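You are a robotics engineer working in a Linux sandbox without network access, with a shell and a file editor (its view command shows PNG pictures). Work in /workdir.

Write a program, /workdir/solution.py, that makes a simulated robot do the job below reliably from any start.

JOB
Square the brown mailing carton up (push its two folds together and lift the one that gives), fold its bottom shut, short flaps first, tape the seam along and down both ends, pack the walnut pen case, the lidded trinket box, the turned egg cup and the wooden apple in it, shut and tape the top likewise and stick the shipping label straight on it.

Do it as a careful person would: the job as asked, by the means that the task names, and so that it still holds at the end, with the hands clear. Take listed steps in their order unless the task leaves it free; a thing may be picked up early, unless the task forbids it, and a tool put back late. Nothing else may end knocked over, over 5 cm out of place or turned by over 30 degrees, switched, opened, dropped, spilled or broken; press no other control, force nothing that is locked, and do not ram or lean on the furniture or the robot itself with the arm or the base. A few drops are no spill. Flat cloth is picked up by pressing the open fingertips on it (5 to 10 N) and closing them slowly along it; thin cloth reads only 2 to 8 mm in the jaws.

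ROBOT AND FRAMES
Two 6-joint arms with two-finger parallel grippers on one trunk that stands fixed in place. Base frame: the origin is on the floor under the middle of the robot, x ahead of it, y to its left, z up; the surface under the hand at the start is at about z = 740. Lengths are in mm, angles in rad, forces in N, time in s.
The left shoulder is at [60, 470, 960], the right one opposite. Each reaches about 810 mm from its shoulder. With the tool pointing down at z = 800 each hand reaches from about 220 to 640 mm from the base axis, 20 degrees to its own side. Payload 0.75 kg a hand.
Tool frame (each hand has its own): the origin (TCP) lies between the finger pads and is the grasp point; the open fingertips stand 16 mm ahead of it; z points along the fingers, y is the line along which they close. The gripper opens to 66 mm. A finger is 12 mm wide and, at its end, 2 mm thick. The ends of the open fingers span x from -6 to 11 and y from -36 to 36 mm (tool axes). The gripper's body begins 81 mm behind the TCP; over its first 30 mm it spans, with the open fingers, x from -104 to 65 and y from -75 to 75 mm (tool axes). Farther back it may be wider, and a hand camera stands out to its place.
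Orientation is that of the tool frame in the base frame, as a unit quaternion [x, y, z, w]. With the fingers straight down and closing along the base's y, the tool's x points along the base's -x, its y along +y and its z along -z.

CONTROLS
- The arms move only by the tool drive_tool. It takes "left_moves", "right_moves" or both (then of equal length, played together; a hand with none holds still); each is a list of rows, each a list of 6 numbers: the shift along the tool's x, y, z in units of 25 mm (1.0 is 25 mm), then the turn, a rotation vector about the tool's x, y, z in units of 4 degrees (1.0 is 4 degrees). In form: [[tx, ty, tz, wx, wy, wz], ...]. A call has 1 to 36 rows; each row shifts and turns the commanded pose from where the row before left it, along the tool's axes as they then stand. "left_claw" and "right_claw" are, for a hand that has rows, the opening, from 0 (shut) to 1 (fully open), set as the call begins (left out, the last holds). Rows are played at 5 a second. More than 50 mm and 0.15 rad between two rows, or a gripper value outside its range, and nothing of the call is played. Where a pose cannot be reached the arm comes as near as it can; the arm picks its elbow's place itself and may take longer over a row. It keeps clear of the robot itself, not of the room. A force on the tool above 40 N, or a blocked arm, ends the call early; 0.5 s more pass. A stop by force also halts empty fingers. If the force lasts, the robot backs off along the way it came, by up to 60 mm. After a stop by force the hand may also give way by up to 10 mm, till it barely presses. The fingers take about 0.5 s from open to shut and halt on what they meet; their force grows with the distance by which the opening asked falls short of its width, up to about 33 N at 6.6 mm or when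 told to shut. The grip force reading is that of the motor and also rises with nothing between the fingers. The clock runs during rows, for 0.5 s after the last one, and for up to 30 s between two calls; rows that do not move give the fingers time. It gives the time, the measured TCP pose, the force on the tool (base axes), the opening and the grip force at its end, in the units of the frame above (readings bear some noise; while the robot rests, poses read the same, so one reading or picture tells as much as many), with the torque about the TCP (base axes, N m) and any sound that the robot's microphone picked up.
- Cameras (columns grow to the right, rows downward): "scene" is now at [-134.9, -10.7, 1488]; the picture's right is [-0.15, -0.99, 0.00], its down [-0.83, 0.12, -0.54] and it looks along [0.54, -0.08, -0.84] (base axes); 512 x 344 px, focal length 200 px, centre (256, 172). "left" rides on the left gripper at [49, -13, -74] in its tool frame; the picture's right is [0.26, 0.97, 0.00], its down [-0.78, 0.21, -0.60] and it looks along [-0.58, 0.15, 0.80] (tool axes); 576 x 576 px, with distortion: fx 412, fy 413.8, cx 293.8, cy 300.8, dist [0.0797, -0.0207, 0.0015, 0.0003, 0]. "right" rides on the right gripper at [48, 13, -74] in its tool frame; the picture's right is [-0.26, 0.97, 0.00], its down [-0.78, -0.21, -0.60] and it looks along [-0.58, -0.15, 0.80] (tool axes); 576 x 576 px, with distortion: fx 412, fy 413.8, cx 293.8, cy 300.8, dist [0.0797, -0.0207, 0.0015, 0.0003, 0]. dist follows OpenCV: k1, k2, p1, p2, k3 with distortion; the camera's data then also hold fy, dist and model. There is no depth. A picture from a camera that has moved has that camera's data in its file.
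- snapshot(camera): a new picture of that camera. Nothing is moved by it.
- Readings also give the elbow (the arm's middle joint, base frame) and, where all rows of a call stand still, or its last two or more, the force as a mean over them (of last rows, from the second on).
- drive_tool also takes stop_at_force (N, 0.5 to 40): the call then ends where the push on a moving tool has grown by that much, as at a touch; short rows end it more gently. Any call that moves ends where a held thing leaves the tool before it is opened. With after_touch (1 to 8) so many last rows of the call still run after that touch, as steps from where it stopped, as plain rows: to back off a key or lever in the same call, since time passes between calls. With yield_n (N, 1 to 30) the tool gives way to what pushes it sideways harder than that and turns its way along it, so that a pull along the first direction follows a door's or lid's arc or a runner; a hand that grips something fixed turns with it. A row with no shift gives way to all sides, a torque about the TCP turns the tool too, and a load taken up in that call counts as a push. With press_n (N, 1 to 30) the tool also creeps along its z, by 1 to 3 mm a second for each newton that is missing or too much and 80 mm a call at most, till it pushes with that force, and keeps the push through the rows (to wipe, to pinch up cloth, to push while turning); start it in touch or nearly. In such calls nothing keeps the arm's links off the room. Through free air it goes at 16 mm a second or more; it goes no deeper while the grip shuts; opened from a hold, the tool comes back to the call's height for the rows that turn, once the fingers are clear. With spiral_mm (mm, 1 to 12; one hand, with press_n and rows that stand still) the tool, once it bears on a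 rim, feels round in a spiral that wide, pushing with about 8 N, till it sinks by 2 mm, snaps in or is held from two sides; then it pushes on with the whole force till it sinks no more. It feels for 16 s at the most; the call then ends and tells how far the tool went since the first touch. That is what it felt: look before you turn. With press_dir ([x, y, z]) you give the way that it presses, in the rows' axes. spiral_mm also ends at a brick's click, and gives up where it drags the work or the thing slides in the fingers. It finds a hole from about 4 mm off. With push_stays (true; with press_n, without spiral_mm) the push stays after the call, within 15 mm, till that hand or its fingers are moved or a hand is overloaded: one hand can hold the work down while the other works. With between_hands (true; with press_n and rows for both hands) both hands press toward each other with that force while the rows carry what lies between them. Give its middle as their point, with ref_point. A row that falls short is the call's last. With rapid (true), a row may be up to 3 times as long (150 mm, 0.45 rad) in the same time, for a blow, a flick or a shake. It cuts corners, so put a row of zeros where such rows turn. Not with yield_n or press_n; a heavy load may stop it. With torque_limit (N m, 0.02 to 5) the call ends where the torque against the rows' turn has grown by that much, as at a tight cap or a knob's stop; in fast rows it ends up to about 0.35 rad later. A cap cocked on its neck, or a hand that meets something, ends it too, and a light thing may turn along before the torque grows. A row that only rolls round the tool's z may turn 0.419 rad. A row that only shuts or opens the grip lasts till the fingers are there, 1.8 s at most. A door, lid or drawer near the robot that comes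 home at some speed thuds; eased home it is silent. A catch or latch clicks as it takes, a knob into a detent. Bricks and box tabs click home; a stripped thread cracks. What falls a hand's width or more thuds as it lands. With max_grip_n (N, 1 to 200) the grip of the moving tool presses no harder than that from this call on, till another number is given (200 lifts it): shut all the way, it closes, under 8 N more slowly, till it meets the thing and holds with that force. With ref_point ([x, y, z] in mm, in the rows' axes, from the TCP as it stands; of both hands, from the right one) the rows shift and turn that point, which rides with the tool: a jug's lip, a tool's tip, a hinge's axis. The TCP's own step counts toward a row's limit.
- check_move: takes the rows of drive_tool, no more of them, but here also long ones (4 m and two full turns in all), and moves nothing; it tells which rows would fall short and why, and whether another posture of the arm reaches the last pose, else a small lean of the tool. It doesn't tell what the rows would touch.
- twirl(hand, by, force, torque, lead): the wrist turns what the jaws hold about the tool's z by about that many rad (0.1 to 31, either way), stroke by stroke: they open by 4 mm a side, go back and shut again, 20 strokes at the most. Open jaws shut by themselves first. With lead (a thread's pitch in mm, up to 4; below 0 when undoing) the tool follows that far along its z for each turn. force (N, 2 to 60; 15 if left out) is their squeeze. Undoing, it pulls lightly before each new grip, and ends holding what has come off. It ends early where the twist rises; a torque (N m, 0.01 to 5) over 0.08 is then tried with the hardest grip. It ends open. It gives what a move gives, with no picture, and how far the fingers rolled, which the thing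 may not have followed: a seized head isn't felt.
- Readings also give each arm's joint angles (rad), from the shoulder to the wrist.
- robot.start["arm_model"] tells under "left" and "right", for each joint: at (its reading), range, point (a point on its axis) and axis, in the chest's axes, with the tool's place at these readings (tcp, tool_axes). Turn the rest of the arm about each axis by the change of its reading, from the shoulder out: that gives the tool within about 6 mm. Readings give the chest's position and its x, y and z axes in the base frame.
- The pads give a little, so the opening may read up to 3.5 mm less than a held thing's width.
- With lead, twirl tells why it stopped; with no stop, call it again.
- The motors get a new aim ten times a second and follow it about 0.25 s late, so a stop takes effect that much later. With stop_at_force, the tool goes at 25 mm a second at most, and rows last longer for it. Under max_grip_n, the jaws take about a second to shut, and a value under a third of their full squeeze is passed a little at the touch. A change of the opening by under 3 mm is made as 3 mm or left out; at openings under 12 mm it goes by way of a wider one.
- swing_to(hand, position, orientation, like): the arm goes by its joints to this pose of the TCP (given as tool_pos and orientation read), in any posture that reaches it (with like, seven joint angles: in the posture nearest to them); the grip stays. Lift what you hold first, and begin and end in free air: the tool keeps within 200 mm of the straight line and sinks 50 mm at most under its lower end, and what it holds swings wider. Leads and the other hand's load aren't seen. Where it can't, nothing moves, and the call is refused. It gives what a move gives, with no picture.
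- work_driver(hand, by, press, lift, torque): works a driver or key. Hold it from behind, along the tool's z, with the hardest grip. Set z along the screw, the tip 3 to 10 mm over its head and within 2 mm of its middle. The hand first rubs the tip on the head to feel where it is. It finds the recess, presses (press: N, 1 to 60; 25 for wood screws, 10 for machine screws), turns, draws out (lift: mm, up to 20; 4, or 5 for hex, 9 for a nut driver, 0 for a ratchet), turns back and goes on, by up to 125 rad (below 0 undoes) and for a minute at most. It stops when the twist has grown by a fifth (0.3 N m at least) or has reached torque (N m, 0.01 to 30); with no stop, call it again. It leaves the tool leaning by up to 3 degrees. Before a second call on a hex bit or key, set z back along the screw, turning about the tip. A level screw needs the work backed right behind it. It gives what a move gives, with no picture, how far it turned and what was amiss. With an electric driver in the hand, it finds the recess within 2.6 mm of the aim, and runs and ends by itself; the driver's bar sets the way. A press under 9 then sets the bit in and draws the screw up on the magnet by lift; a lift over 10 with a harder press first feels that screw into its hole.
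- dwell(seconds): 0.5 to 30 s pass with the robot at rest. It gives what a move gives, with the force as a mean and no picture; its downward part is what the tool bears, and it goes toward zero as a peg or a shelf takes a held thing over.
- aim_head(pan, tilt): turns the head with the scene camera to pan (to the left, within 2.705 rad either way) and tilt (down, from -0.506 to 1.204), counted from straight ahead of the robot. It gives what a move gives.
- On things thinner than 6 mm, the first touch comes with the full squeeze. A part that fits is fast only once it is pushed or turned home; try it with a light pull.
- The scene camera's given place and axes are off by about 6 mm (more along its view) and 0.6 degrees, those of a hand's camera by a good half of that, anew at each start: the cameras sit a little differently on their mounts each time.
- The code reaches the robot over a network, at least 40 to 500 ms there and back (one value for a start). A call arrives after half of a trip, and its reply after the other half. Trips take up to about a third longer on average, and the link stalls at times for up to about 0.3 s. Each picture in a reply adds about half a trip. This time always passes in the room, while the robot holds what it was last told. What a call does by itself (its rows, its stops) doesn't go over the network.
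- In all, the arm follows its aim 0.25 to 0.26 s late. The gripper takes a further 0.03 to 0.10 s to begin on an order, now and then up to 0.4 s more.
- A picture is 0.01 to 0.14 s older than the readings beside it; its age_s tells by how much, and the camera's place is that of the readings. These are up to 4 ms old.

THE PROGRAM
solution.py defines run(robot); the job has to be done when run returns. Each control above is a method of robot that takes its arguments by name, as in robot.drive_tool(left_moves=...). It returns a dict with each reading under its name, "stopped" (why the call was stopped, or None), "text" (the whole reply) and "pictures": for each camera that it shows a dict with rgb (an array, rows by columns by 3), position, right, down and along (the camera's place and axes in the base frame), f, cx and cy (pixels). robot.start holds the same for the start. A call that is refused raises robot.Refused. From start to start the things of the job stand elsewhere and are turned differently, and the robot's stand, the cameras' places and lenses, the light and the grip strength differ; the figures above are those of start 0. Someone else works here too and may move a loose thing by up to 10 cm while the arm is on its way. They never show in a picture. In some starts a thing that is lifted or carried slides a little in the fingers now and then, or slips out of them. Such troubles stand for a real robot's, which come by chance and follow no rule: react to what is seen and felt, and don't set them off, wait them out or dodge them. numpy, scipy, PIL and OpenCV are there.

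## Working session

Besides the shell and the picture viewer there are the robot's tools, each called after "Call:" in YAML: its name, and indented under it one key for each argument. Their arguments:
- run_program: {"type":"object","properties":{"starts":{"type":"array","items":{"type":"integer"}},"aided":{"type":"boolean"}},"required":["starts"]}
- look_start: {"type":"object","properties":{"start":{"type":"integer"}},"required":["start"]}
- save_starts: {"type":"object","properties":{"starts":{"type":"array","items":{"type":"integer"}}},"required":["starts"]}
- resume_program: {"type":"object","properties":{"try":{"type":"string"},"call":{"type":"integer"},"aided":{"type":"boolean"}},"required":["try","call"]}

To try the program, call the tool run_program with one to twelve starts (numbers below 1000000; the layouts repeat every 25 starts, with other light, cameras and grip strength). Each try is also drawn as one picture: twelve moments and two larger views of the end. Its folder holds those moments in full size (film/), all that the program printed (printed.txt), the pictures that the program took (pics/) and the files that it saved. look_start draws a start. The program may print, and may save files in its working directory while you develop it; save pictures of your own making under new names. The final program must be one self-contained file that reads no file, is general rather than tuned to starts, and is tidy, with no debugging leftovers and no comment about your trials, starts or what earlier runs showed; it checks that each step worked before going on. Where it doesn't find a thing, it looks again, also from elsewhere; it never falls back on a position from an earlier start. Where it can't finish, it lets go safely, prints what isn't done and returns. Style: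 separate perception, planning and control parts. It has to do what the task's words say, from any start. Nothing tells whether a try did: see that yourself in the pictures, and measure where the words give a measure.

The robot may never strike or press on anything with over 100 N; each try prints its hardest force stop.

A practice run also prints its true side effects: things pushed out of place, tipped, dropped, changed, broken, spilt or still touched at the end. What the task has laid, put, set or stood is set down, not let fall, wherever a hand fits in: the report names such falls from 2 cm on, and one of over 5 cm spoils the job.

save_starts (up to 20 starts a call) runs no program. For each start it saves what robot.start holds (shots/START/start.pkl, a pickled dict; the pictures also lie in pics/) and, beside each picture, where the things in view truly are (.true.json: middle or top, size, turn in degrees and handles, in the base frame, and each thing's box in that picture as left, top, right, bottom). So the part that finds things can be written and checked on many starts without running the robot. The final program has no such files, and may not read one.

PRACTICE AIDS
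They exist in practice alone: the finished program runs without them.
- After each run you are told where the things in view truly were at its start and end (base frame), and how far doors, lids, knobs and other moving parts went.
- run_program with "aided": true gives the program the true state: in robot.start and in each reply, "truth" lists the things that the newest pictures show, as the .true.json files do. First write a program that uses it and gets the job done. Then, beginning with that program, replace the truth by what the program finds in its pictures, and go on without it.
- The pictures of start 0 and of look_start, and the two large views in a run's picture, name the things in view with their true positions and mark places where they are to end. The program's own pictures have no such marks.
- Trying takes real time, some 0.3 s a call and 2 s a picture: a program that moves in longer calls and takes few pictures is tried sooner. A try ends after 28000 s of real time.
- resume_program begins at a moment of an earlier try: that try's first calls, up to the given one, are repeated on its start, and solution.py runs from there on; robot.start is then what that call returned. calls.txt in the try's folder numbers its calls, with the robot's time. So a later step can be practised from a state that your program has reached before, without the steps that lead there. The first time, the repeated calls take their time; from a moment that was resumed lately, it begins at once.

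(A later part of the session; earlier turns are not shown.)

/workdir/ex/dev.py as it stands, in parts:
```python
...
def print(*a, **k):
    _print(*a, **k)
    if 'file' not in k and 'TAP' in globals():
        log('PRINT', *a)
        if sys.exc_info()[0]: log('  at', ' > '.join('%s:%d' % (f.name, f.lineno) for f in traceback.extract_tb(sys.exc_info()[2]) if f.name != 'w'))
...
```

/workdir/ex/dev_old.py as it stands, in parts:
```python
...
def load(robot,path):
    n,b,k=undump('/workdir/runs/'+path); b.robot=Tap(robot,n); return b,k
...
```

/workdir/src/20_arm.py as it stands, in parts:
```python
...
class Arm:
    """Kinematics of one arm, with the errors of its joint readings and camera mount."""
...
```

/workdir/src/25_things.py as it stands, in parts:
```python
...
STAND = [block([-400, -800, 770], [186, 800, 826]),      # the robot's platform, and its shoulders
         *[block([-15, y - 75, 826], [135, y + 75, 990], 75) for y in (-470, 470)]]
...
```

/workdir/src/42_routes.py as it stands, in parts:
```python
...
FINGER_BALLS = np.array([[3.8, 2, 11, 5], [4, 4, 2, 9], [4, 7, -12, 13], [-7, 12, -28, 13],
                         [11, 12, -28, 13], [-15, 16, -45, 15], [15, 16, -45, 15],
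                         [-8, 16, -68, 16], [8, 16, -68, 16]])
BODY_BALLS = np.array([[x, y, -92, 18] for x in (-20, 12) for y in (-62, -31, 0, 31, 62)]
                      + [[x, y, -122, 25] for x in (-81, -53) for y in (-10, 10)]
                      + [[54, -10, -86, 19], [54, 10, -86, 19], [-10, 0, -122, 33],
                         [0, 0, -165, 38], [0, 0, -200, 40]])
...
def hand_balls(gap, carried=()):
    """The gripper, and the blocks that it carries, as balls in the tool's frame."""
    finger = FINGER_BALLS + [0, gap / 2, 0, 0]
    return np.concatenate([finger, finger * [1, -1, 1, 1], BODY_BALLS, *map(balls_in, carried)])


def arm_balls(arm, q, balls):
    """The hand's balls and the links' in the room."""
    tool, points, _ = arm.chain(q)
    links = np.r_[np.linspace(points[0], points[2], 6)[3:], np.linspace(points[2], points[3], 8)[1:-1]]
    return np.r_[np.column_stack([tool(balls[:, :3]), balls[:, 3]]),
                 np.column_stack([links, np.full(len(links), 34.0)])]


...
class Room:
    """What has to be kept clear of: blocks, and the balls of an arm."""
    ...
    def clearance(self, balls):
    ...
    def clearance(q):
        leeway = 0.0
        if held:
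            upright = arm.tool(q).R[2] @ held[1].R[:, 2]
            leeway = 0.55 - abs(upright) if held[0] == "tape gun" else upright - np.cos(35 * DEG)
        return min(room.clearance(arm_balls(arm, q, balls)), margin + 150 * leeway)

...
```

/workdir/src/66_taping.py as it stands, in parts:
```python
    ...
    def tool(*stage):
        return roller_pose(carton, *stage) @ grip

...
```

```bash
cd /workdir && cat src/20_arm.py src/42_routes.py; sed -n 1,169p src/25_things.py
```

```text
# ======================================================================================
# Arm model
# ======================================================================================

HANDS = ("left", "right")
JOINT_RANGE = np.array([[-3.054, 3.054], [-1.815, 1.221], [0.25, 2.85],
                        [-3.054, 3.054], [-1.832, 2.199], [-3.054, 3.054]])
JOINT_STIFFNESS = np.array([70.0, 450.0, 400.0, 60.0, 120.0, 14.0])    # N m / rad
UPPER_ARM = np.array([60.0, 0.0, 300.0])
FOREARM = 300.0
WRIST_TO_TCP = 199.7
FINGERTIP = 16.0
FULL_GAP = 66.0
FINGER = np.array([[x, y, z] for z, xs, ys in ((18, (-3, 11), (-2, 4)), (-20, (-15, 22), (0, 17)),
                                               (-50, (-28, 32), (2, 32))) for x in xs for y in ys], float)
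TOOL_AXES = ry(np.pi / 2)
CAMERA_MOUNT = {"left": Pose([48.6, -13, -74.2], turn(np.array([-31.17, -23.98, 72.42]) * DEG)),
                "right": Pose([48.6, 13, -74.2], turn(np.array([-25.65, -33.32, 100.8]) * DEG))}


def other_wrist(q):
    """The joint angles that give the same tool pose with the wrist bent the other way."""
    return np.array([*q[:3], wrap(q[3] + np.pi), -q[4], wrap(q[5] + np.pi)])


class Arm:
    """Kinematics of one arm, with the errors of its joint readings and camera mount."""

    def __init__(self, name):
        self.name = name
        self.side = 1.0 if name == "right" else -1.0
        self.shoulder = np.array([60.0, -470.0 * self.side, 960.0])
        self.errors = np.zeros(12)    # six joint offsets, then the camera's shift and turn

    @property
    def offsets(self):
        return self.errors[:6]

    @property
    def mount(self):
        nominal = CAMERA_MOUNT[self.name]
        return Pose(nominal.p + self.errors[6:9], turn(self.errors[9:]) @ nominal.R)

    def chain(self, q):
        """The tool's pose, and a point on and the direction of each joint's axis."""
        s = self.side
        waist = rz(s * q[0])
        elbow = self.shoulder + waist @ ry(q[1]) @ UPPER_ARM
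        fore = waist @ ry(q[1] + q[2] - np.pi / 2)
        wrist = elbow + FOREARM * fore[:, 0]
        hand = fore @ rx(s * q[3]) @ ry(q[4])
        tool = Pose(wrist + WRIST_TO_TCP * hand[:, 0], hand @ rx(s * q[5]) @ TOOL_AXES)
        points = np.array([self.shoulder, self.shoulder, elbow, wrist, wrist, wrist])
        directions = np.array([s * Z, waist[:, 1], waist[:, 1], s * fore[:, 0], hand[:, 1],
                               s * hand[:, 0]])
        return tool, points, directions

    def tool(self, q):
        return self.chain(q)[0]

    def joints(self, pose, near=None):
        """Joint angles for a tool pose (None if too far), nearest to the given ones."""
        s = self.side
        wrist = pose.p - WRIST_TO_TCP * pose.R[:, 2] - self.shoulder
        out, upper = np.hypot(wrist[0], wrist[1]), np.linalg.norm(UPPER_ARM)
        cosine = (wrist @ wrist - upper ** 2 - FOREARM ** 2) / (2 * upper * FOREARM)
        if abs(cosine) > 1:
            return None
        bend, crook = np.arccos(cosine), np.arctan2(UPPER_ARM[0], UPPER_ARM[2])
        waist = np.arctan2(wrist[1], wrist[0])
        lift = (np.arctan2(out, wrist[2]) - crook
                - np.arctan2(FOREARM * np.sin(bend), upper + FOREARM * cosine))
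        M = (rz(waist) @ ry(lift + bend + crook - np.pi / 2)).T @ pose.R @ TOOL_AXES.T
        q = np.array([s * waist, lift, bend + crook, s * np.arctan2(M[1, 0], -M[2, 0]),
                      np.arccos(np.clip(M[0, 0], -1, 1)), s * np.arctan2(M[0, 1], M[0, 2])])
        return q if near is None else min(q, other_wrist(q), key=lambda q: np.abs(q - near)[3:].sum())

    def may_reach(self, point):
        return np.linalg.norm(point - self.shoulder) < 800

    def spare(self, q):
        """How far the joints are from their limits and from the stretched arm."""
        if q is None:
            return -1.0
        motor = q - self.offsets
        return min(np.min(motor - JOINT_RANGE[:, 0]), np.min(JOINT_RANGE[:, 1] - motor),
                   (motor[2] - 0.35) / 2)

    def torques(self, q, force, point):
        """Joint torques (N m) that go with a force at a point."""
        _, points, directions = self.chain(q)
        return np.sum(np.cross(point - points, force) * directions, axis=1) / 1000

    def stiffness(self, q, point):
        """The matrix that gives the force (N) that shifts a point on the tool (mm)."""
        _, points, directions = self.chain(q)
        J = np.cross(directions, point - points)
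        return np.linalg.inv(J.T @ (J / JOINT_STIFFNESS[:, None]) / 1000)

    def friction_lag(self, q, sense):
        """By how much the joints rest off their command after moving in the given sense."""
        tool, points, _ = self.chain(q)
        outward = rz(self.side * q[0])[:, 0]
        reach = (np.array([points[2], points[3], tool.p]) - self.shoulder) @ outward / 1000
        load = reach @ [8.3, 8.9, 3.6]
        middle = np.array([0, 0.07 * load, 0.0, 0, 0.1, 0])
        half = np.array([0.15, 0.25 + 0.08 * abs(load), 0.48, 0.25, 0.2, 0.15])
        return (middle - half * sense) * DEG


# ======================================================================================
# Planning: keeping clear
# ======================================================================================

# Balls (x, y, z, radius) that cover a finger, counted from its inner face, and the gripper's body.
FINGER_BALLS = np.array([[3.8, 2, 11, 5], [4, 4, 2, 9], [4, 7, -12, 13], [-7, 12, -28, 13],
                         [11, 12, -28, 13], [-15, 16, -45, 15], [15, 16, -45, 15],
                         [-8, 16, -68, 16], [8, 16, -68, 16]])
BODY_BALLS = np.array([[x, y, -92, 18] for x in (-20, 12) for y in (-62, -31, 0, 31, 62)]
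                      + [[x, y, -122, 25] for x in (-81, -53) for y in (-10, 10)]
                      + [[54, -10, -86, 19], [54, 10, -86, 19], [-10, 0, -122, 33],
                         [0, 0, -165, 38], [0, 0, -200, 40]])
FINGERS = 2 * len(FINGER_BALLS)


def balls_in(part):
    """Balls that cover a block."""
    radius = max(part.size.min() * 0.62, 14.0)
    counts = np.ceil(part.size / (1.62 * radius)).astype(int)
    grid = itertools.product(*[((np.arange(n) + 0.5) / n - 0.5) * s for n, s in zip(counts, part.size)])
    centres = part.pose(list(grid))
    return np.column_stack([centres, np.full(len(centres), radius)])


def hand_balls(gap, carried=()):
    """The gripper, and the blocks that it carries, as balls in the tool's frame."""
    finger = FINGER_BALLS + [0, gap / 2, 0, 0]
    return np.concatenate([finger, finger * [1, -1, 1, 1], BODY_BALLS, *map(balls_in, carried)])


def arm_balls(arm, q, balls):
    """The hand's balls and the links' in the room."""
    tool, points, _ = arm.chain(q)
    links = np.r_[np.linspace(points[0], points[2], 6)[3:], np.linspace(points[2], points[3], 8)[1:-1]]
    return np.r_[np.column_stack([tool(balls[:, :3]), balls[:, 3]]),
                 np.column_stack([links, np.full(len(links), 34.0)])]


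def dots(places):
    """Places as balls without a radius."""
    return np.pad(places, ((0, 0), (0, 1)))


def ball_gap(some, others):
    return np.min(cdist(some[:, :3], others[:, :3]) - some[:, 3:] - others[:, 3])


class Room:
    """What has to be kept clear of: blocks, and the balls of an arm."""

    def __init__(self, blocks, other=None):
        self.centres = np.array([part.pose.p for part in blocks])
        self.turns = np.array([part.pose.R for part in blocks])
        self.halves = np.array([part.size / 2 for part in blocks])
        self.rounding = np.array([[part.rounding] for part in blocks])
        self.other = other

    def clearance(self, balls):
        local = (balls[None, :, :3] - self.centres[:, None]) @ self.turns
        beyond = np.abs(local) - self.halves[:, None]
        x, y, z = beyond[..., 0] + self.rounding, beyond[..., 1] + self.rounding, beyond[..., 2]
        side = np.hypot(np.maximum(x, 0), np.maximum(y, 0)) + np.minimum(np.maximum(x, y), 0) - self.rounding
        distance = np.hypot(np.maximum(side, 0), np.maximum(z, 0)) + np.minimum(np.maximum(side, z), 0)
        least = np.min(distance - balls[:, 3])
        if self.other is not None:
            least = min(least, ball_gap(balls, self.other) - 10)
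        return least


def plan_route(arm, balls, start, goal, room, held=None, margin=22.0):
    """Sets of joint angles from start to goal between which the arm keeps clear. What it holds (name,
    pose on the tool) is kept upright; the gun on edge, as it would twist in the fingers if flat."""
    reach = np.array([600, 600, 450, 250, 250, 150.0])

    def clearance(q):
        leeway = 0.0
        if held:
            upright = arm.tool(q).R[2] @ held[1].R[:, 2]
            leeway = 0.55 - abs(upright) if held[0] == "tape gun" else upright - np.cos(35 * DEG)
        return min(room.clearance(arm_balls(arm, q, balls)), margin + 150 * leeway)

    def length(corners):
        return sum(np.linalg.norm((b - a) * reach) for a, b in zip(corners, corners[1:]))

    ends = [(q, clearance(q) - 2) for q in (start, goal)]

    def free(a, b):
        count = int(length([a, b]) / 14) + 2
        for k in sorted(range(1, count + 1), key=lambda k: (k < count, -(k & -k))):
            q = a + (b - a) * k / count
            if clearance(q) < min(margin, *[room + 0.1 * length([q, end]) for end, room in ends]):
                return False
        return True

    def ways_out(q):
        tool = arm.tool(q)
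        for back, up in ((0, 0), (50, 0), (0, 70), (60, 60), (0, 150), (120, 0), (50, 170), (30, 260)):
            out = arm.joints(tool.backed(back).shifted(Z * up), q)
            if back + up == 0:
                yield [q]
            elif arm.spare(out) > 0 and out[4] * np.sign(q[4]) > 0.2 and free(q, out):
                yield [q, out]

    def shortened(corners):
        kept = [0]
        while kept[-1] < len(corners) - 1:
            kept.append(next(k for k in range(len(corners) - 1, 0, -1)
                             if k == kept[-1] + 1 or free(corners[kept[-1]], corners[k])))
        return [corners[k] for k in kept]

    if free(start, goal):
        return [start, goal]
    trees = [list(ways_out(start)), list(ways_out(goal))]
    for first, last in sorted(itertools.product(*trees), key=lambda pair: length(pair[0] + pair[1][::-1])):
        if free(first[-1], last[-1]):
            return first + last[::-1]

    # Trees of ways grow from both ends, toward postures chosen by chance, till they meet.
    rng, found = np.random.default_rng(0), []
    for attempt in range(4000):
        tree, opposite = trees if attempt % 2 else trees[::-1]
        spread = np.array([0.5, 0.5, 0.5, 0.9, 0.7, 1.0]) * min(0.5 + attempt / 800, 1.5)
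        target = start + (goal - start) * rng.uniform() + spread * rng.normal(size=6) - [0, 0.3, 0, 0, 0, 0]
        branch = min(tree, key=lambda way: length([way[-1], target]))
        q = branch[-1] + (target - branch[-1]) * min(1, rng.uniform(60, 400) / length([branch[-1], target]))
        if arm.spare(q) > 0.02 and abs(q[4]) > 0.25 and free(branch[-1], q):
            tree.append(branch + [q])
            mate = min(opposite, key=lambda way: length([way[-1], q]))
            if free(q, mate[-1]):
                found.append(shortened((tree[-1] + mate[::-1])[::1 if attempt % 2 else -1]))
        if len(found) >= 5 or found and attempt > 600:
            return min(found, key=length)
    raise Failed(f"the {arm.name} arm finds no clear way to {np.round(arm.tool(goal).p)}")


class Way:
    """Poses that an arm's tool is to pass with the fingers gap apart. start holds the joint
    angles for the first one. room is the least distance (mm) on the way from an obstacle, from
    the end of the arm's reach, or between the gripper's body and the table."""

    def __init__(self, arm, poses, gap, balls, room, cost=0.0, detail=None):
        self.arm, self.poses, self.gap, self.cost, self.detail = arm, poses, gap, cost, detail
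        self.start, self.room, self.balls, chosen = None, -1000.0, [], None
        first = arm.joints(poses[0])
        for penalty in () if first is None else (0, 12):
            path = [other_wrist(first) if penalty else first]
            while len(path) < len(poses) and path[-1] is not None:
                path.append(arm.joints(poses[len(path)], path[-1]))
            if path[-1] is None:
                return
            if len(path) < 2 or np.abs(np.diff(path, axis=0)).max() < 1.3:
                spare = min(200 * min(min(arm.spare(q), abs(q[4]) - 0.15) for q in path), 60)
                if min(spare, 25) - penalty > min(self.room, 25):
                    chosen, self.start, self.room = path, path[0], spare
            if self.room > 13:
                break
        if self.room > 0:
            self.balls = [arm_balls(arm, q, balls) for q in chosen]
            body = np.concatenate([each[FINGERS:FINGERS + len(BODY_BALLS)] for each in self.balls])
            self.room = min(self.room, room.clearance(np.concatenate(self.balls)),
                            np.min(body[:, 2] - body[:, 3]) - TABLE)

    def __getitem__(self, index):
        return self.poses[index]


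def best_way(arm, options, gap, room, carried=(), enough=25.0):
    """Of options (cost, poses, detail), the way with the most room for its cost, or None."""
    best, top, balls = None, -np.inf, hand_balls(gap, carried)
    for cost, poses, detail in options:
        if enough - cost > top:
            way = Way(arm, poses, gap, balls, room, cost, detail)
            if way.room > 0 and min(way.room, enough) - cost > top:
                best, top = way, min(way.room, enough) - cost
    return best
# ======================================================================================
# Models of the things
# ======================================================================================

LONG, SHORT, HEIGHT, FLAP, CARD = 210.0, 140.0, 101.0, 71.0, 3.4
SQUARE = np.pi / 2


class Block:
    """A box-shaped solid: its middle's pose, its size and the radius of its upright edges."""

    def __init__(self, pose, size, rounding=0.0):
        self.pose, self.size, self.rounding = pose, np.array(size, float), rounding

    @property
    def corners(self):
        return box_corners(self.pose, self.size)

    @property
    def skin(self):
        """Points all round its sides."""
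        half = self.size / 2
        angles = np.linspace(0, 2 * np.pi, 13)[:-1]
        core = np.array([[x, y] for x in np.linspace(-1, 1, 7) for y in np.linspace(-1, 1, 7)
                         if max(abs(x), abs(y)) == 1]) * (half[:2] - self.rounding)
        ring = self.rounding * np.column_stack([np.cos(angles), np.sin(angles)])
        rim = np.unique(np.round((core[:, None] + ring).reshape(-1, 2)), axis=0)
        return self.pose([[x, y, z] for x, y in rim for z in (-half[2], 0, half[2])])

    def placed(self, pose):
        return Block(pose @ self.pose, self.size, self.rounding)


def block(low, high, rounding=0.0):
    low, high = np.array(low, float), np.array(high, float)
    return Block(Pose((low + high) / 2), high - low, rounding)


class Carton:
    """The carton. Its frame lies in the tube's middle, x along the long walls and z toward the
    end that is worked on. Walls 0 to 3 face -y, +x, +y and -x. lean is the short walls' angle
    to x; flaps holds the inward angles of the four flaps at the +z end, then at the other."""

    def __init__(self, pose, lean=SQUARE, flaps=None):
        self.pose, self.lean = pose, lean
        self.flaps = np.zeros((2, 4)) if flaps is None else np.array(flaps, float)

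    def placed(self, pose):
        return Carton(pose, self.lean, self.flaps)

    def wall(self, k):
        """The middle of a wall's inner face: x along the wall, y into the carton."""
        middle = (X * LONG / 2 if k % 2 else -rz(self.lean)[:, 0] * SHORT / 2) * (1 if k < 2 else -1)
        return self.pose @ Pose(middle, rz((self.lean if k % 2 else 0) + np.pi * (k // 2)))

    def hinge(self, k, end=0):
        """The middle of a flap's crease: x along it, y into the carton, z out of the tube."""
        return (self.wall(k) @ Pose(R=ry(np.pi * end))
                @ Pose([0, -CARD / 2, HEIGHT / 2 - 3.6 * (k % 2)]))

    def flap(self, k, end=0, angle=None):
        """As hinge, but with z along the flap."""
        return self.hinge(k, end) @ Pose(R=rx(-(self.flaps[end, k] if angle is None else angle)))

    def blocks(self, without=()):
        """The walls and flaps, without the given flaps of the end that is worked on."""
        parts = []
        for k, width in enumerate((LONG, SHORT) * 2):
            tall = HEIGHT / 2 - 3.6 * (k % 2)
            wall = block([-width / 2 - 1, -CARD, -tall], [width / 2 + 1, 0, tall])
            sheet = block([2.5 - width / 2, -CARD / 2, 0], [width / 2 - 2.5, CARD / 2, FLAP + 0.3])
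            parts.append(wall.placed(self.wall(k)))
            parts += [sheet.placed(self.flap(k, end)) for end in (0, 1) if end or k not in without]
        return parts

    def boxes(self, without=()):
        return np.array([part.corners for part in self.blocks(without)])

    def resting(self):
        """The carton moved up or down onto the table."""
        low = self.boxes(without=range(4))[..., 2].min()
        return self.placed(self.pose.shifted(Z * (TABLE - low)))

    def folded(self, degrees):
        """The carton with the flaps of the end that is worked on at these angles."""
        return Carton(self.pose, self.lean, [np.ones(4) * degrees * DEG, self.flaps[1]])

    @property
    def place(self):
        """Where a lying carton lies, as lying_carton takes it."""
        return on_table(*self.wall(0).p[:2], self.pose.yaw)

    def over(self):
        """The same carton, with the other end as the one that is worked on."""
        return Carton(self.pose @ Pose(R=rx(np.pi)), np.pi - self.lean, self.flaps[::-1, [2, 1, 0, 3]])


def lying_carton(place, lean):
    """The carton on its front wall, with the bottom as the end that is worked on. place lies
    under that wall's middle, with x from the left fold to the right one and y to the top."""
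    middle = [np.cos(lean) * SHORT / 2, 0, np.sin(lean) * SHORT / 2 + CARD]
    return Carton(place @ Pose(middle, rx(np.pi / 2)), lean)


FLAT_LEAN = 2 * DEG
FLAT_BOXES = lying_carton(Pose(), FLAT_LEAN).boxes()
FLAT_MIDDLE = np.array([SHORT / 2, 0, 5])
LID, FLOOR, END = HEIGHT / 2 + CARD / 2, 1.5 * CARD - HEIGHT / 2, LONG / 2 + CARD    # of the shut carton


def lathe(profile, x=0.0, y=0.0):
    """Points on a round solid, from (radius, height) pairs."""
    angles = np.arange(36) * np.pi / 18
    return np.array([[x + r * np.cos(a), y + r * np.sin(a), z] for r, z in profile for a in angles])


class Thing:
    """A loose thing, in a frame that lies on the table under its middle: the blocks that it
    fills, and what it looks like as {colour: convex solids}. symmetry is the least turn that
    leaves it the same (0 if round). It is gripped along its y, where it is width wide, at
    height hold and depth behind the fingertips."""

    def __init__(self, blocks, looks, symmetry=0.0, width=0.0, hold=0.0, depth=0.0):
        self.blocks, self.looks, self.symmetry = blocks, looks, symmetry
        self.width, self.hold, self.depth = width, hold, depth
        self.skin = np.concatenate([part.skin for part in blocks])

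    def blocks_at(self, pose):
        return [part.placed(pose) for part in self.blocks]


def round_item(width, height, colour, profiles, hold, depth):
    return Thing([block([-width / 2, -width / 2, 0], [width / 2, width / 2, height], width / 2)],
                 {colour: [lathe(profile) for profile in profiles]}, 0.0, width, hold, depth)


def blocks_of(things, without=()):
    """The blocks of things ({name: pose})."""
    return [part for name, pose in things.items() if name not in without for part in THINGS[name].blocks_at(pose)]


PEN_CASE = block([-72, -20, 0], [72, 20, 26])
LABEL, FEEDER_TOP = block([-50, -30, -0.2], [50, 30, 0]), 75.0
HANDLE = block([-153, -27, 15], [-24, -6, 43])
ROLLER, ROLLER_RADIUS = np.array([141.5, -50.7, 29.0]), 12.0
THINGS = {
    "tape gun": Thing([block([-154, -28, 13], [-20, -5, 45]), block([-19, -46, 0], [91, 64, 56], 54),
                       block([60, -63, 0], [154, -20, 56])],
                      {"red": [HANDLE.corners, lathe([(37, 53)], 36, 9.5)],
                       "tape": [lathe([(54, 5), (54, 53)], 36, 9.5)]}, 2 * np.pi, 21),
    "label": Thing([block([-27, -61, 0], [94, 61, FEEDER_TOP]), LABEL.placed(Pose(Z * FEEDER_TOP))],
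                   {"white": [LABEL.corners + Z * FEEDER_TOP]}, 2 * np.pi),
    "trinket box": round_item(52, 43, "purple", [[(25, 0), (26, 27), (23, 34), (4, 43)]], 22, 9),
    "apple": round_item(54, 41, "orange", [[(13, 0), (23, 7), (27, 19), (24, 31), (15, 38)]], 19, 8),
    "pen case": Thing([PEN_CASE], {"walnut": [PEN_CASE.corners]}, np.pi, 40, 19, 8),
    "egg cup": round_item(44, 42, "pale", [[(19, 0), (19, 4), (8, 14)], [(8, 12), (18, 24), (22, 42)]], 39, 13)}
ITEMS = ("pen case", "trinket box", "egg cup", "apple")
GUN = THINGS["tape gun"]

TABLE_TOP = block([-400, -1500, 600], [1500, 1500, TABLE])
STAND = [block([-400, -800, 770], [186, 800, 826]),      # the robot's platform, and its shoulders
         *[block([-15, y - 75, 826], [135, y + 75, 990], 75) for y in (-470, 470)]]
UNSEEN = block([0, -900, TABLE], [900, 900, 850])        # what things may fill till they are found


def backdrop(things):
    """The room behind the farthest of the things, where the board with the instructions stands."""
    front = max([560.0] + [part.corners[:, 0].max() for part in blocks_of(things)]) + 45
    return block([front, -900, TABLE], [1100, 900, 1050])
```

```bash
cd /workdir && cat tools/lg.sh tools/mv.sh tools/go.sh; cat ex/dev.py | head -150; ls tries | tail -10
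```

```text
#!/bin/sh
# lg.sh run_start from to [all]: log lines between two calls
awk -v a=$2 -v b=$3 '$1>=a && $1<=b' /workdir/runs/$(echo $1 | sed 's/_/_start/')*/log.txt | { if [ -z "$4" ]; then grep -v '^[0-9]* t[0-9]' | grep -v '^[0-9]* snap \(left\|right\)' | grep -v 'SIGHT .* None True'; else grep -- "$4"; fi; } | sed 's/array//g; s/  */ /g' | cut -c1-${W:-200}
#!/bin/sh
# mv.sh run_start from to: all log lines, compact
awk -v a=$2 -v b=$3 '$1>=a && $1<=b' /workdir/runs/$(echo $1 | sed 's/_/_start/')*/log.txt | grep -v '^[0-9]* snap \(left\|right\)' | sed -E 's/<[a-z_]+:[0-9]+//; s/ t[0-9]+ / /; s/array//g; s/ +/ /g; s/\[ /[/g; s/ \]/]/g; s/ push \[-?0. -?0. -?0.\]//g; s/(-?[0-9]+)\.[0-9]?/\1/g; s/ \|/|/g' | cut -c1-${W:-190}
#!/bin/sh
# tools/go.sh "python for DEV" : builds solution.py with the harness
cd /workdir; cat src/*.py ex/dev.py > solution.py; echo "DEV.update($1)" >> solution.py; [ -n "$2" ] && cat $2 >> solution.py; python3 -m py_compile solution.py


# ---------------------------------------------------------------- development harness
import pickle, os, sys, json, time, glob, traceback
np.set_printoptions(precision=1, suppress=True, linewidth=220)
DEV = dict(src=None, call=0, stop=None, last=None, quiet=False)
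class _P(pickle.Pickler):
    def persistent_id(s, o):
        if isinstance(o, Tap): return 'TAP'
        return o.__name__ if isinstance(o, type) and globals().get(o.__name__) is o else None
class _U(pickle.Unpickler):
    def persistent_load(s, n): return globals()[n]
def dump(o, path):
    with open(path, 'wb') as f: _P(f).dump(o)
def undump(path): return _U(open(path, 'rb')).load()
def rundir(k):
    a, _, b = str(k).partition('_'); return glob.glob('/workdir/runs/%03d_start%s' % (int(a), b or '*'))[0]
def chain(k):
    """[(folder, first own call, last call used)] from the oldest on"""
    out, upto = [], 10 ** 9
    while k is not None:
        d = rundir(k); m = json.load(open(d + '/parent.json')); out.insert(0, (d, m['call'], upto)); k, upto = m['src'], min(upto, m['call'])
    return out
def records(k):
    R = {}
    for d, a, b in chain(k):
        with open(d + '/rec.pkl', 'rb') as f:
            while True:
                try: r = pickle.load(f)
                except Exception: break
                if r[0] <= b: R[r[0]] = r[1:]
    return R
def packed(rep):
    rep = dict(rep)
    if rep.get('pictures'): rep['pictures'] = {k: dict(p, rgb=cv2.imencode('.png', np.asarray(p['rgb']), [cv2.IMWRITE_PNG_COMPRESSION, 1])[1]) for k, p in rep['pictures'].items()}
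    return rep
def unpacked(rep):
    rep = dict(rep)
    if rep.get('pictures'): rep['pictures'] = {k: dict(p, rgb=cv2.imdecode(p['rgb'], 1)) for k, p in rep['pictures'].items()}
    return rep
class Ended(BaseException): pass
LOGF = None
def log(*a):
    global LOGF
    if DEV['quiet']: return
    LOGF = LOGF or open('log.txt', 'w')
    print(TAP.n, *a, file=LOGF, flush=True)
class Tap:
    def __init__(s, robot, rec):
        s.r, s.rec, s.n, s.T, s.t, s.W = robot, rec, 0, {}, 0, Pose(); s.Refused = robot.Refused
        s.start = unpacked(rec[0][2]) if rec else robot.start; s.f = open('rec.pkl', 'wb'); s.note(s.start); s.warned = 0
        if not rec: pickle.dump((0, 'start', {}, packed(s.start)), s.f)
    def note(s, rep):
        s.t = rep.get('time', s.t)
        for t in rep.get('truth') or []: s.T[t['name'].replace('brown mailing carton', 'c').strip()] = dict(t, n=s.n)
    def __getattr__(s, k):
        if k.startswith('__'): raise AttributeError(k)
        def f(**a):
            if s.n < DEV['call']:
                s.n += 1; name, args, rep = s.rec[s.n]
                same = name == k and set(args) == set(a) and all(np.shape(a[x]) == np.shape(args[x]) and (isinstance(a[x], str) or np.allclose(a[x], args[x], atol=.02)) for x in a)
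                if not same:
                    print('REPLAY DIVERGES at', s.n, name, k); raise Ended
                if isinstance(rep, str): raise s.Refused(rep)
                rep = unpacked(rep)
            else:
                if DEV['stop'] and s.n >= DEV['stop']: raise Ended
                try: rep = getattr(s.r, k)(**a)
                except s.Refused as e:
                    s.n += DEV.get('refused_counts', 1); log('REFUSED', k, e); pickle.dump((s.n, k, a, str(e)), s.f); raise
                s.n += 1; pickle.dump((s.n, k, a, packed(rep)), s.f); s.f.flush()
            s.note(rep)
            if rep.get('stopped'): log('STOP', rep['stopped'])
            elif k != 'snapshot':
                for l in rep.get('text', '').split('\n'):
                    if l and 'joints allow' not in l and not l.startswith(('time', 'left_', 'right_', 'chest', 'head pan')): log('TEXT', l[:160])
            else: log('snap', a['camera'], angles())
            return rep
        return f
def angles():
    return ' '.join('%s=%.0f' % (''.join(w[0] for w in k.split()[1:]), t['now']) for k, t in sorted(TAP.T.items()) if 'now' in t and k[:2] == 'c ' and t['n'] == TAP.n)
def where():
    f, out = sys._getframe(2), []
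    while f and len(out) < 2:
        if f.f_code.co_name not in ('follow', 'move', 'press', 'w', 'travel', 'go', 'alone', '<listcomp>', '<dictcomp>', '<genexpr>', '<lambda>'): out.append('%s:%d' % (f.f_code.co_name, f.f_lineno))
        f = f.f_back
    return '<'.join(out)
def wrap_(cls, name, after):
    old = getattr(cls, name) if cls else globals()[name]
    def w(*a, **k):
        t = time.process_time()
        try: r = old(*a, **k)
        except Failed as e:
            after(e, time.process_time() - t, *a, **k); raise
        after(r, time.process_time() - t, *a, **k); return r
    setattr(cls, name, w) if cls else globals().__setitem__(name, w)
def _follow(r, t, b, paths, *a, **k):
    log('t%.0f' % TAP.t, where(), *['| %s %s lag %s F %s push %s gap %.1f' % (h.name[0], h.pose(h.point), h.lag, np.round(h.force).astype(int), h.push, h.gap) for h in paths])
TRUE = {'tape gun': 'red tape gun', 'label': 'shipping label', 'trinket box': 'lidded trinket box', 'apple': 'wooden apple', 'pen case': 'walnut pen case', 'egg cup': 'turned egg cup'}
def _sight(r, t, c, name, view, *a, **k):
    T = TAP.T.get(TRUE[name]); P = c.things.get(name); e = ''
    if T and P and r is True:
        Q = TAP.W @ Pose(T['centre'], rz((T['yaw'] + 90 * (name == 'label')) * DEG)); s = THINGS[name].symmetry
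        e = 'err %s %.1f age %d' % ((P.p - Q.p)[:2], wrap(P.yaw - Q.yaw, s) / DEG if s else 0, TAP.n - T['n'])
    log('SIGHT', name, view.hand, r, P and P.p[:2], P and round(P.yaw / DEG), e, '%.1fs' % t)
def carton_error(c):
    mine = np.array([b.pose.p for b in c.blocks()[::3]]); e = []
    for k in ('c', 'c right wall', 'c back wall', 'c left wall'):
        T = TAP.T.get(k)
        if T and T['n'] >= TAP.n - 3:
            d = mine - TAP.W(T['centre']); e.append(d[np.linalg.norm(d, axis=1).argmin()])
    T = TAP.T.get('c')
    return 'err %s spread %.1f yaw %.1f' % (np.mean(e, 0), np.abs(e - np.mean(e, 0)).max(), wrap(c.pose.yaw - TAP.W.yaw - T['yaw'] * DEG, np.pi) / DEG) if e and T else ''
def _track(r, t, c, *h, **k):
    if isinstance(r, Failed): return log('TRACK FAILED', where())
    log('TRACK', where(), r.pose.p, 'yaw %.1f lean %.1f' % (r.pose.yaw / DEG, r.lean / DEG), np.round(r.flaps[0] / DEG), carton_error(r), '%.1fs' % t)
def _cal(r, t, c):
    if isinstance(r, Failed): return
    T = TAP.T.get('c')
    if T: TAP.W = c.carton.place @ on_table(*T['centre'][:2], T['yaw'] * DEG).inverse()
    log('CAL', c.carton.place.p, c.carton.pose.yaw / DEG, 'W', TAP.W([400, -150, 740]) - [400, -150, 740], TAP.W.yaw / DEG, c.eyes.head_error.p, c.table.tolist(), '%.1fs' % t)
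    for h in c.body.hands.values(): log('CAL', h.name, h.arm.errors[:6] / DEG, h.arm.errors[6:9])
wrap_(Body, 'follow', _follow); wrap_(Cell, 'sight', _sight); wrap_(Cell, 'track', _track); wrap_(Cell, 'calibrate', _cal)
wrap_(None, 'calibrate', lambda r, t, *a: log('CALMISS', np.round(r[1], 1).tolist()))
wrap_(None, 'plan_workplace', lambda r, t, *a: log('WORKPLACE', r if isinstance(r, Failed) else ([(p.p[:2], round(p.yaw / DEG)) for p in r[0]], r[2]), '%.1fs' % t))
wrap_(Planner, 'way', lambda r, t, p, what, *a, **k: where().count('ways:') or not what or log('WAY', what, r if isinstance(r, Failed) else 'room %.0f cost %.0f %s' % (r.room, r.cost, r.arm.name)))
wrap_(Planner, 'moving', lambda r, t, *a, **k: log('MOVING', r and [(w.arm.name, round(w.room), w.detail.p[:2], round(np.arccos(-w[1].R[2, 2]) / DEG)) for w in r], '%.1fs' % t))
wrap_(None, 'fit_held', lambda r, t, v, l, tool, held, *a: log('HELD', r and (r.p - held.p, turn_vector(r.R @ held.R.T) / DEG), '%.1fs' % t))
_print = print
def print(*a, **k):
    _print(*a, **k)
    if 'file' not in k and 'TAP' in globals():
        log('PRINT', *a)
        if sys.exc_info()[0]: log('  at', ' > '.join('%s:%d' % (f.name, f.lineno) for f in traceback.extract_tb(sys.exc_info()[2]) if f.name != 'w'))
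def run(robot):
    global TAP, JOB
    rec = records(DEV['src']) if DEV['src'] else None
    json.dump(dict(src=DEV['src'], call=DEV['call']), open('parent.json', 'w'))
    TAP = Tap(robot, rec); first = 0
    cks = sorted((int(f.split('_')[-1][:-4]), f) for d, a, b in (chain(DEV['src']) if rec else []) for f in glob.glob(d + '/ck_*.pkl') if a <= int(f.split('_')[-1][:-4]) <= min(b, DEV.get('frm', DEV['call'])))
    if cks:
        TAP.n = cks[-1][0]; what, JOB, TAP.T, TAP.W, TAP.t = undump(cks[-1][1]); first = [w for w, _ in JOB.steps()].index(what)
        new = Job(TAP)
        for get in (lambda j: j, lambda j: j.cell, lambda j: j.cell.body, lambda j: j.cell.left, lambda j: j.cell.right, lambda j: j.cell.eyes):
            for k, v in vars(get(new)).items(): vars(get(JOB)).setdefault(k, v)
    else: JOB = Job(TAP)
    steps = JOB.steps()
    try:
        for i in range(first, len(steps)):
            what, step = steps[i]ls: cannot access 'tries': No such file or directory
```

```bash
cd /workdir && tools/lg.sh 066_5 30 60 | cut -c1-260 | tail -20; grep -h "out of reach" tries/066_start*/log.txt | cut -c1-500
```

```text
41 CAL left [ 0.3 0.4 -0.3 -1.2 1.5 -1. ] [-0.7 -1.9 -0.8]
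41 CAL right [ 1.5 0.1 0. -3.8 0.1 0.7] [ 1.2 -0.1 -1.9]
42 snap scene 
43 snap scene 
43 STEP 1 make room t87
44 snap scene 
46 TRACK make_room:2732<attempt:2769 [ 396.2 -265.9 745.9] yaw -91.4 lean 2.0 [0. 0. 0. 0.] err [ 0.1 -0. -0.3] spread 0.0 yaw -0.2 0.2s
47 snap scene 
47 WORKPLACE there is no place to square the carton up 1.9s
47 PRINT Trouble with the step 'make room': there is no place to square the carton up.
47 at attempt:2769 > make_room:2734 > plan_workplace:1654
47 PRINT failed at call 47
48 snap scene 
50 TRACK make_room:2732<attempt:2769 [ 396.2 -266. 745.9] yaw -91.3 lean 2.0 [0. 0. 0. 0.] err [ 0.1 -0.1 -0.3] spread 0.0 yaw -0.1 0.3s
51 snap scene 
51 WORKPLACE there is no place to square the carton up 1.9s
51 PRINT Trouble with the step 'make room': there is no place to square the carton up.
51 at attempt:2769 > make_room:2734 > plan_workplace:1654
51 PRINT failed at call 51
51 PRINT ended at call 51grep: tries/066_start*/log.txt: No such file or directory
```

```bash
cd /workdir && grep -h "out of reach" runs/06*/log.txt | cut -c1-300; cat tools/rp.py | head -60; python3 - <<'E'
import pickle,glob
for r in ('066_start2','066_start11'):
    with open(glob.glob('runs/'+r+'*')[0]+'/rec.pkl','rb') as f:
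        while True:
            try: x=pickle.load(f)
            except Exception: break
            if isinstance(x[3],dict) and 'out of reach' in x[3].get('text',''):
                print(r,x[0],[l for l in x[3]['text'].split('\n') if 'reach' in l or 'pos' in l or 'joint' in l], {k:len(v) for k,v in x[2].items() if 'moves' in k})
            elif isinstance(x[3],str): print(r,x[0],x[1],x[2],x[3])
E
```

```text
86 TEXT right hand out of reach, approached as far as the arm can: row 20 (row 20: the arm would meet the robot's body; short by 3.0 mm and 0.035 rad)
87 TEXT right hand out of reach, approached as far as the arm can: row 1 (row 1: the arm would meet the robot's body; short by 13.0 mm and 0.017 rad)
88 TEXT right hand out of reach, approached as far as the arm can: row 1 (row 1: the arm would meet the robot's body; short by 15.0 mm and 0.035 rad)
89 TEXT right hand out of reach, approached as far as the arm can: row 1 (row 1: the arm would meet the robot's body; short by 11.0 mm and 0.035 rad)
90 TEXT right hand out of reach, approached as far as the arm can: row 1 (row 1: the arm would meet the robot's body; short by 5.0 mm and 0.017 rad)
92 TEXT right hand out of reach, approached as far as the arm can: row 2 (row 2: the arm would meet the robot's body; short by 3.0 mm and 0.0 rad)
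32 TEXT right hand out of reach, approached as far as the arm can: row 16 (row 16: the arm would meet the robot's body; short by 8.0 mm and 0.105 rad)
33 TEXT right hand out of reach, approached as far as the arm can: row 1 (row 1: the arm would meet the robot's body; short by 11.0 mm and 0.105 rad)
37 TEXT right hand out of reach, approached as far as the arm can: row 10 (row 10: joint 6 at its end (1 is at the shoulder); short by 3.0 mm and 0.017 rad)
39 TEXT right hand out of reach, approached as far as the arm can: row 26 (row 26: joint 6 at its end (1 is at the shoulder); short by 7.0 mm and 0.052 rad)
48 TEXT right hand out of reach, approached as far as the arm can: row 10 (row 10: the arm would meet the robot's body; short by 33.0 mm and 0.07 rad)
49 TEXT right hand out of reach, approached as far as the arm can: row 1 (row 1: the arm would meet the robot's body; short by 24.0 mm and 0.122 rad)
54 TEXT right hand out of reach, approached as far as the arm can: row 13 (row 13: joint 5, 6 at its end (1 is at the shoulder); short by 24.0 mm and 0.052 rad)
56 TEXT right hand out of reach, approached as far as the arm can: row 12 (row 12: the arm would meet the robot's body; short by 32.0 mm and 0.07 rad)
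57 TEXT right hand out of reach, approached as far as the arm can: row 1 (row 1: the arm would meet the robot's body; short by 26.0 mm and 0.14 rad)
62 TEXT right hand out of reach, approached as far as the arm can: row 11 (row 11: joint 6 at its end (1 is at the shoulder); short by 34.0 mm and 0.07 rad)
68 TEXT right hand out of reach, approached as far as the arm can: row 9 (row 9: the arm would meet the robot's body; short by 23.0 mm and 0.052 rad)
69 TEXT right hand out of reach, approached as far as the arm can: row 1 (row 1: the arm would meet the robot's body; short by 25.0 mm and 0.14 rad)
74 TEXT right hand out of reach, approached as far as the arm can: row 8 (row 8: joint 6 at its end (1 is at the shoulder); short by 32.0 mm and 0.07 rad)
76 TEXT right hand out of reach, approached as far as the arm can: row 6 (row 6: the arm would meet the robot's body; short by 13.0 mm and 0.035 rad)
82 TEXT right hand out of reach, approached as far as the arm can: row 5 (row 5: joint 6 at its end (1 is at the shoulder); short by 12.0 mm and 0.017 rad)
84 TEXT right hand out of reach, approached as far as the arm can: row 4 (row 4: the arm would meet the robot's body; short by 14.0 mm and 0.035 rad)
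85 TEXT right hand out of reach, approached as far as the arm can: row 1 (row 1: the arm would meet the robot's body; short by 26.0 mm and 0.122 rad)
86 TEXT right hand out of reach, approached as far as the arm can: row 1 (row 1: the arm would meet the robot's body; short by 3.0 mm and 0.017 rad)
87 TEXT right hand out of reach, approached as far as the arm can: row 1 (row 1: the arm would meet the robot's body; short by 3.0 mm and 0.017 rad)
90 TEXT right hand out of reach, approached as far as the arm can: row 3 (row 3: joint 6 at its end (1 is at the shoulder); short by 8.0 mm and 0.017 rad)
96 TEXT right hand out of reach, approached as far as the arm can: row 1 (row 1: the arm would meet the robot's body; short by 18.0 mm and 0.052 rad)
97 TEXT right hand out of reach, approached as far as the arm can: row 1 (row 1: joint 6 at its end (1 is at the shoulder); short by 40.0 mm and 0.14 rad)
98 TEXT right hand out of reach, approached as far as the arm can: row 1 (row 1: the arm would meet the robot's body; short by 28.0 mm and 0.07 rad)
99 TEXT right hand out of reach, approached as far as the arm can: row 1 (row 1: the arm would meet the robot's body; short by 13.0 mm and 0.017 rad)
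109 TEXT right hand out of reach, approached as far as the arm can: row 1 (row 1: the arm would meet the robot's body; short by 10.0 mm and 0.035 rad)
68 TEXT right hand out of reach, approached as far as the arm can: row 6 (row 6: the arm would meet the robot's body; short by 3.0 mm and 0.0 rad)
74 TEXT right hand out of reach, approached as far as the arm can: row 6 (row 6: the arm would meet the robot's body; short by 6.0 mm and 0.0 rad)
80 TEXT right hand out of reach, approached as far as the arm can: row 6 (row 6: the arm would meet the robot's body; short by 6.0 mm and 0.0 rad)
502 TEXT right hand out of reach, approached as far as the arm can: row 1 (row 1: the arm would meet the robot's body; short by 5.0 mm and 0.0 rad)
532 TEXT right hand out of reach, approached as far as the arm can: row 1 (row 1: the arm would meet the robot's body; short by 5.0 mm and 0.0 rad)
"""offline replay: exec this, then replay(run, call[, frm]) -> JOB, VIEWS{n: view}, STATE{n: (things, carton)}. old=True uses the run's own code"""
import glob,os,sys,copy
os.makedirs('/workdir/tmp/rp',exist_ok=True); os.chdir('/workdir/tmp/rp'); sys.path.append('/workdir/tools'); from mont import mont
SRC=os.environ.get('OLD')
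exec(compile(open(glob.glob('/workdir/runs/%03d_*/solution.py'%int(SRC.split('_')[0]))[0]).read().split('\nDEV.update')[0] if SRC else ''.join(open(f).read() for f in sorted(glob.glob('/workdir/src/*.py'))+['/workdir/ex/dev.py']),'/workdir/solution.py','exec'))
VIEWS,STATE={},{}
def _v(r,t,e,*a): VIEWS[TAP.n]=r; STATE[TAP.n]=(dict(JOB.cell.things),copy.deepcopy(JOB.cell.carton),dict(TAP.T)) if 'JOB' in globals() else None
wrap_(Eyes,'view',_v)
class Dead:
    class Refused(Exception): pass
    def __getattr__(s,k): raise Ended
def replay(src,call,frm=None):
    DEV.update(src=src,call=call,frm=call if frm is None else frm); run(Dead())
def draw(view,solids=(),col=(0,255,0),im=None,hidden=True,crop=None,z=None):
    z=z or (1 if view.hand else 3)
    if im is None:
        im=(255*(view.rgb[...,::-1]/255.)**.7).astype(np.uint8).copy()
        if hidden: im[view.hidden>0,2]=np.minimum(im[view.hidden>0,2].astype(int)+40,255)
        im=cv2.resize(im,None,fx=z,fy=z,interpolation=cv2.INTER_CUBIC)
    for s in solids:
        if np.min((s-view.pose.p)@view.pose.R[:,2])>20: cv2.polylines(im,[cv2.convexHull((((view.project(thickened(s))+.5)*z-.5)*8).astype(np.int32))],True,col,1,cv2.LINE_AA,3)
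    return im
def around(im,view,p,r,z=None):
    z=z or (1 if view.hand else 3); u,v=(view.project(p)*z).astype(int); im=cv2.copyMakeBorder(im,r,r,r,r,0); return im[v:v+2*r,u:u+2*r]
def out(ims,cols=3,scale=1): mont(ims,'/workdir/tmp/m.png',cols,scale)
066_start2 502 ['left_tool_pos: [433.4, 45.7, 830.7]', 'left_joint angles: [0.618, 1.051, 0.0, 0.782, 0.709, 1.522, 1.37]', 'right_tool_pos: [222.5, -124.8, 835.8]', 'right_joint angles: [1.304, 0.175, 0.0, 2.445, -1.948, 0.361, -0.794]', "right hand out of reach, approached as far as the arm can: row 1 (row 1: the arm would meet the robot's body; short by 5.0 mm and 0.0 rad)", "left joints allow a turn about the tool's z of: [4.363, -1.571]", "right joints allow a turn about the tool's z of: [3.84, -2.269]", 'chest position: [0.1, -0.1, 960.0]'] {'left_moves': 2, 'right_moves': 2}
066_start2 532 ['left_tool_pos: [402.7, 13.0, 831.5]', 'left_joint angles: [0.691, 0.953, 0.0, 0.974, 0.757, 1.33, 1.449]', 'right_tool_pos: [218.9, -181.6, 835.0]', 'right_joint angles: [1.171, 0.049, 0.0, 2.663, -2.581, 0.33, -0.368]', "right hand out of reach, approached as far as the arm can: row 1 (row 1: the arm would meet the robot's body; short by 5.0 mm and 0.0 rad)", "left joints allow a turn about the tool's z of: [4.363, -1.571]", "right joints allow a turn about the tool's z of: [0.0, -2.618]", 'chest position: [0.1, -0.1, 960.0]'] {'left_moves': 2, 'right_moves': 2}
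066_start2 534 swing_to {'hand': 'right', 'position': [219.00000000000006, -181.60000000000002, 834.9000000000001], 'like': [1.1708737916646628, 0.04806100312057149, 0.0, 2.6646556740269625, -2.5844176313054836, 0.32946997881758344, -0.36554110915814225], 'orientation': [0.8331641495077725, 0.423083355632398, 0.32206345275090403, -0.15202995285135829]} it found no way there; nothing moved
066_start11 68 ['left_tool_pos: [327.4, 324.7, 1188.9]', 'left_joint angles: [0.12, -0.23, 0.0, 1.501, 0.609, 1.784, -1.471]', 'right_tool_pos: [280.3, -520.0, 773.6]', 'right_joint angles: [-0.223, 0.145, 0.0, 2.583, 0.002, 0.396, 2.869]', "right hand out of reach, approached as far as the arm can: row 6 (row 6: the arm would meet the robot's body; short by 3.0 mm and 0.0 rad)", "right joints allow a turn about the tool's z of: [0.175, -5.76]", 'chest position: [-0.0, 0.1, 960.1]'] {'right_moves': 6}
066_start11 74 ['left_tool_pos: [327.4, 324.7, 1188.9]', 'left_joint angles: [0.12, -0.23, 0.0, 1.501, 0.609, 1.784, -1.471]', 'right_tool_pos: [278.5, -519.3, 775.2]', 'right_joint angles: [-0.222, 0.138, 0.0, 2.585, 0.0, 0.408, 2.868]', "right hand out of reach, approached as far as the arm can: row 6 (row 6: the arm would meet the robot's body; short by 6.0 mm and 0.0 rad)", "right joints allow a turn about the tool's z of: [0.175, -5.76]", 'chest position: [-0.0, 0.1, 960.1]'] {'right_moves': 6}
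066_start11 80 ['left_tool_pos: [327.4, 324.7, 1189.0]', 'left_joint angles: [0.12, -0.23, 0.0, 1.501, 0.609, 1.784, -1.471]', 'right_tool_pos: [278.1, -520.0, 775.8]', 'right_joint angles: [-0.227, 0.133, 0.0, 2.588, 0.007, 0.407, 2.847]', "right hand out of reach, approached as far as the arm can: row 6 (row 6: the arm would meet the robot's body; short by 6.0 mm and 0.0 rad)", "right joints allow a turn about the tool's z of: [0.175, -5.76]", 'chest position: [-0.0, 0.1, 960.1]'] {'right_moves': 6}
```

```bash
cd /workdir && cat > tmp/body.py <<'E'
import glob,pickle
exec(''.join(open(f).read() for f in sorted(glob.glob('/workdir/src/*.py'))))
np.set_printoptions(precision=0,suppress=True,linewidth=200)
arm=Arm('right')
seen=[]
for d in sorted(glob.glob('/workdir/runs/06*')):
    try: f=open(d+'/rec.pkl','rb')
    except: continue
    while True:
        try: x=pickle.load(f)
        except Exception: break
        if isinstance(x[3],dict) and "robot's body" in x[3].get('text',''):
            q=np.delete(np.array(x[3]['right_joint angles']),2)
            if any(np.abs(q-s).max()<0.05 for s in seen): continue
            seen.append(q)
            B=arm_balls(arm,q,hand_balls(x[3]['right_finger_gap']))
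            out=[]
            for part in STAND:
                c=[Room([part]).clearance(b[None]) for b in B]; k=int(np.argmin(c)); out.append((round(c[k]),k,B[k]))
            print(d[-12:],x[0],np.round(q,2).tolist(),arm.tool(q).p,out[0],out[1])
print(len(FINGER_BALLS)*2,len(BODY_BALLS))
E
python3 tmp/body.py
```

```text
s/061_start5 86 [-0.29, -0.17, 2.68, 0.08, 0.62, 2.82] [ 244. -514.  825.] (42, 3, array([ 235., -553.,  851.,   13.])) (6, 28, array([ 160., -507.,  945.,   25.]))
s/061_start7 32 [0.78, -0.52, 2.72, -0.56, 1.27, -0.53] [ 202. -474.  908.] (64, 0, array([ 170., -485.,  895.,    5.])) (-23, 27, array([ 123., -439.,  979.,   18.]))
s/061_start7 48 [1.68, -0.06, 2.52, -0.71, 1.08, -2.65] [ 154. -273.  873.] (12, 9, array([ 133., -276.,  843.,    5.])) (37, 28, array([  75., -334.,  980.,   25.]))
s/061_start7 56 [1.69, 0.19, 2.25, -0.85, 1.13, -2.7] [ 161. -182.  871.] (9, 9, array([ 144., -189.,  840.,    5.])) (106, 37, array([  51., -400., 1130.,   34.]))
s/061_start7 68 [1.77, 0.42, 1.92, -0.92, 1.24, -2.77] [135. -87. 873.] (9, 9, array([122., -96., 840.,   5.])) (90, 37, array([  39., -366., 1109.,   34.]))
s/061_start7 76 [1.88, 0.6, 1.62, -0.95, 1.36, -2.85] [ 84. -21. 876.] (11, 10, array([ 66., -32., 846.,   9.])) (79, 37, array([  20., -345., 1088.,   34.]))
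s/061_start7 84 [1.92, 0.85, 1.18, -0.99, 1.56, -2.9] [ 47.  45. 878.] (11, 10, array([ 32.,  37., 846.,   9.])) (70, 37, array([   5., -321., 1051.,   34.]))
s/061_start7 96 [1.96, 1.02, 0.71, -0.97, 1.79, -3.06] [  9.  74. 915.] (47, 10, array([ -8.,  68., 882.,   9.])) (69, 37, array([  -6., -311., 1023.,   34.]))
s/061_start7 109 [1.71, 0.92, 1.13, -1.21, 1.49, -2.9] [170.  74. 884.] (11, 15, array([110.,  75., 852.,  15.])) (69, 37, array([  37., -306., 1040.,   34.]))Traceback (most recent call last):
  File "/workdir/tmp/body.py", line 13, in <module>
    q=np.delete(np.array(x[3]['right_joint angles']),2)
                         ~~~~^^^^^^^^^^^^^^^^^^^^^^
KeyError: 'right_joint angles'
```

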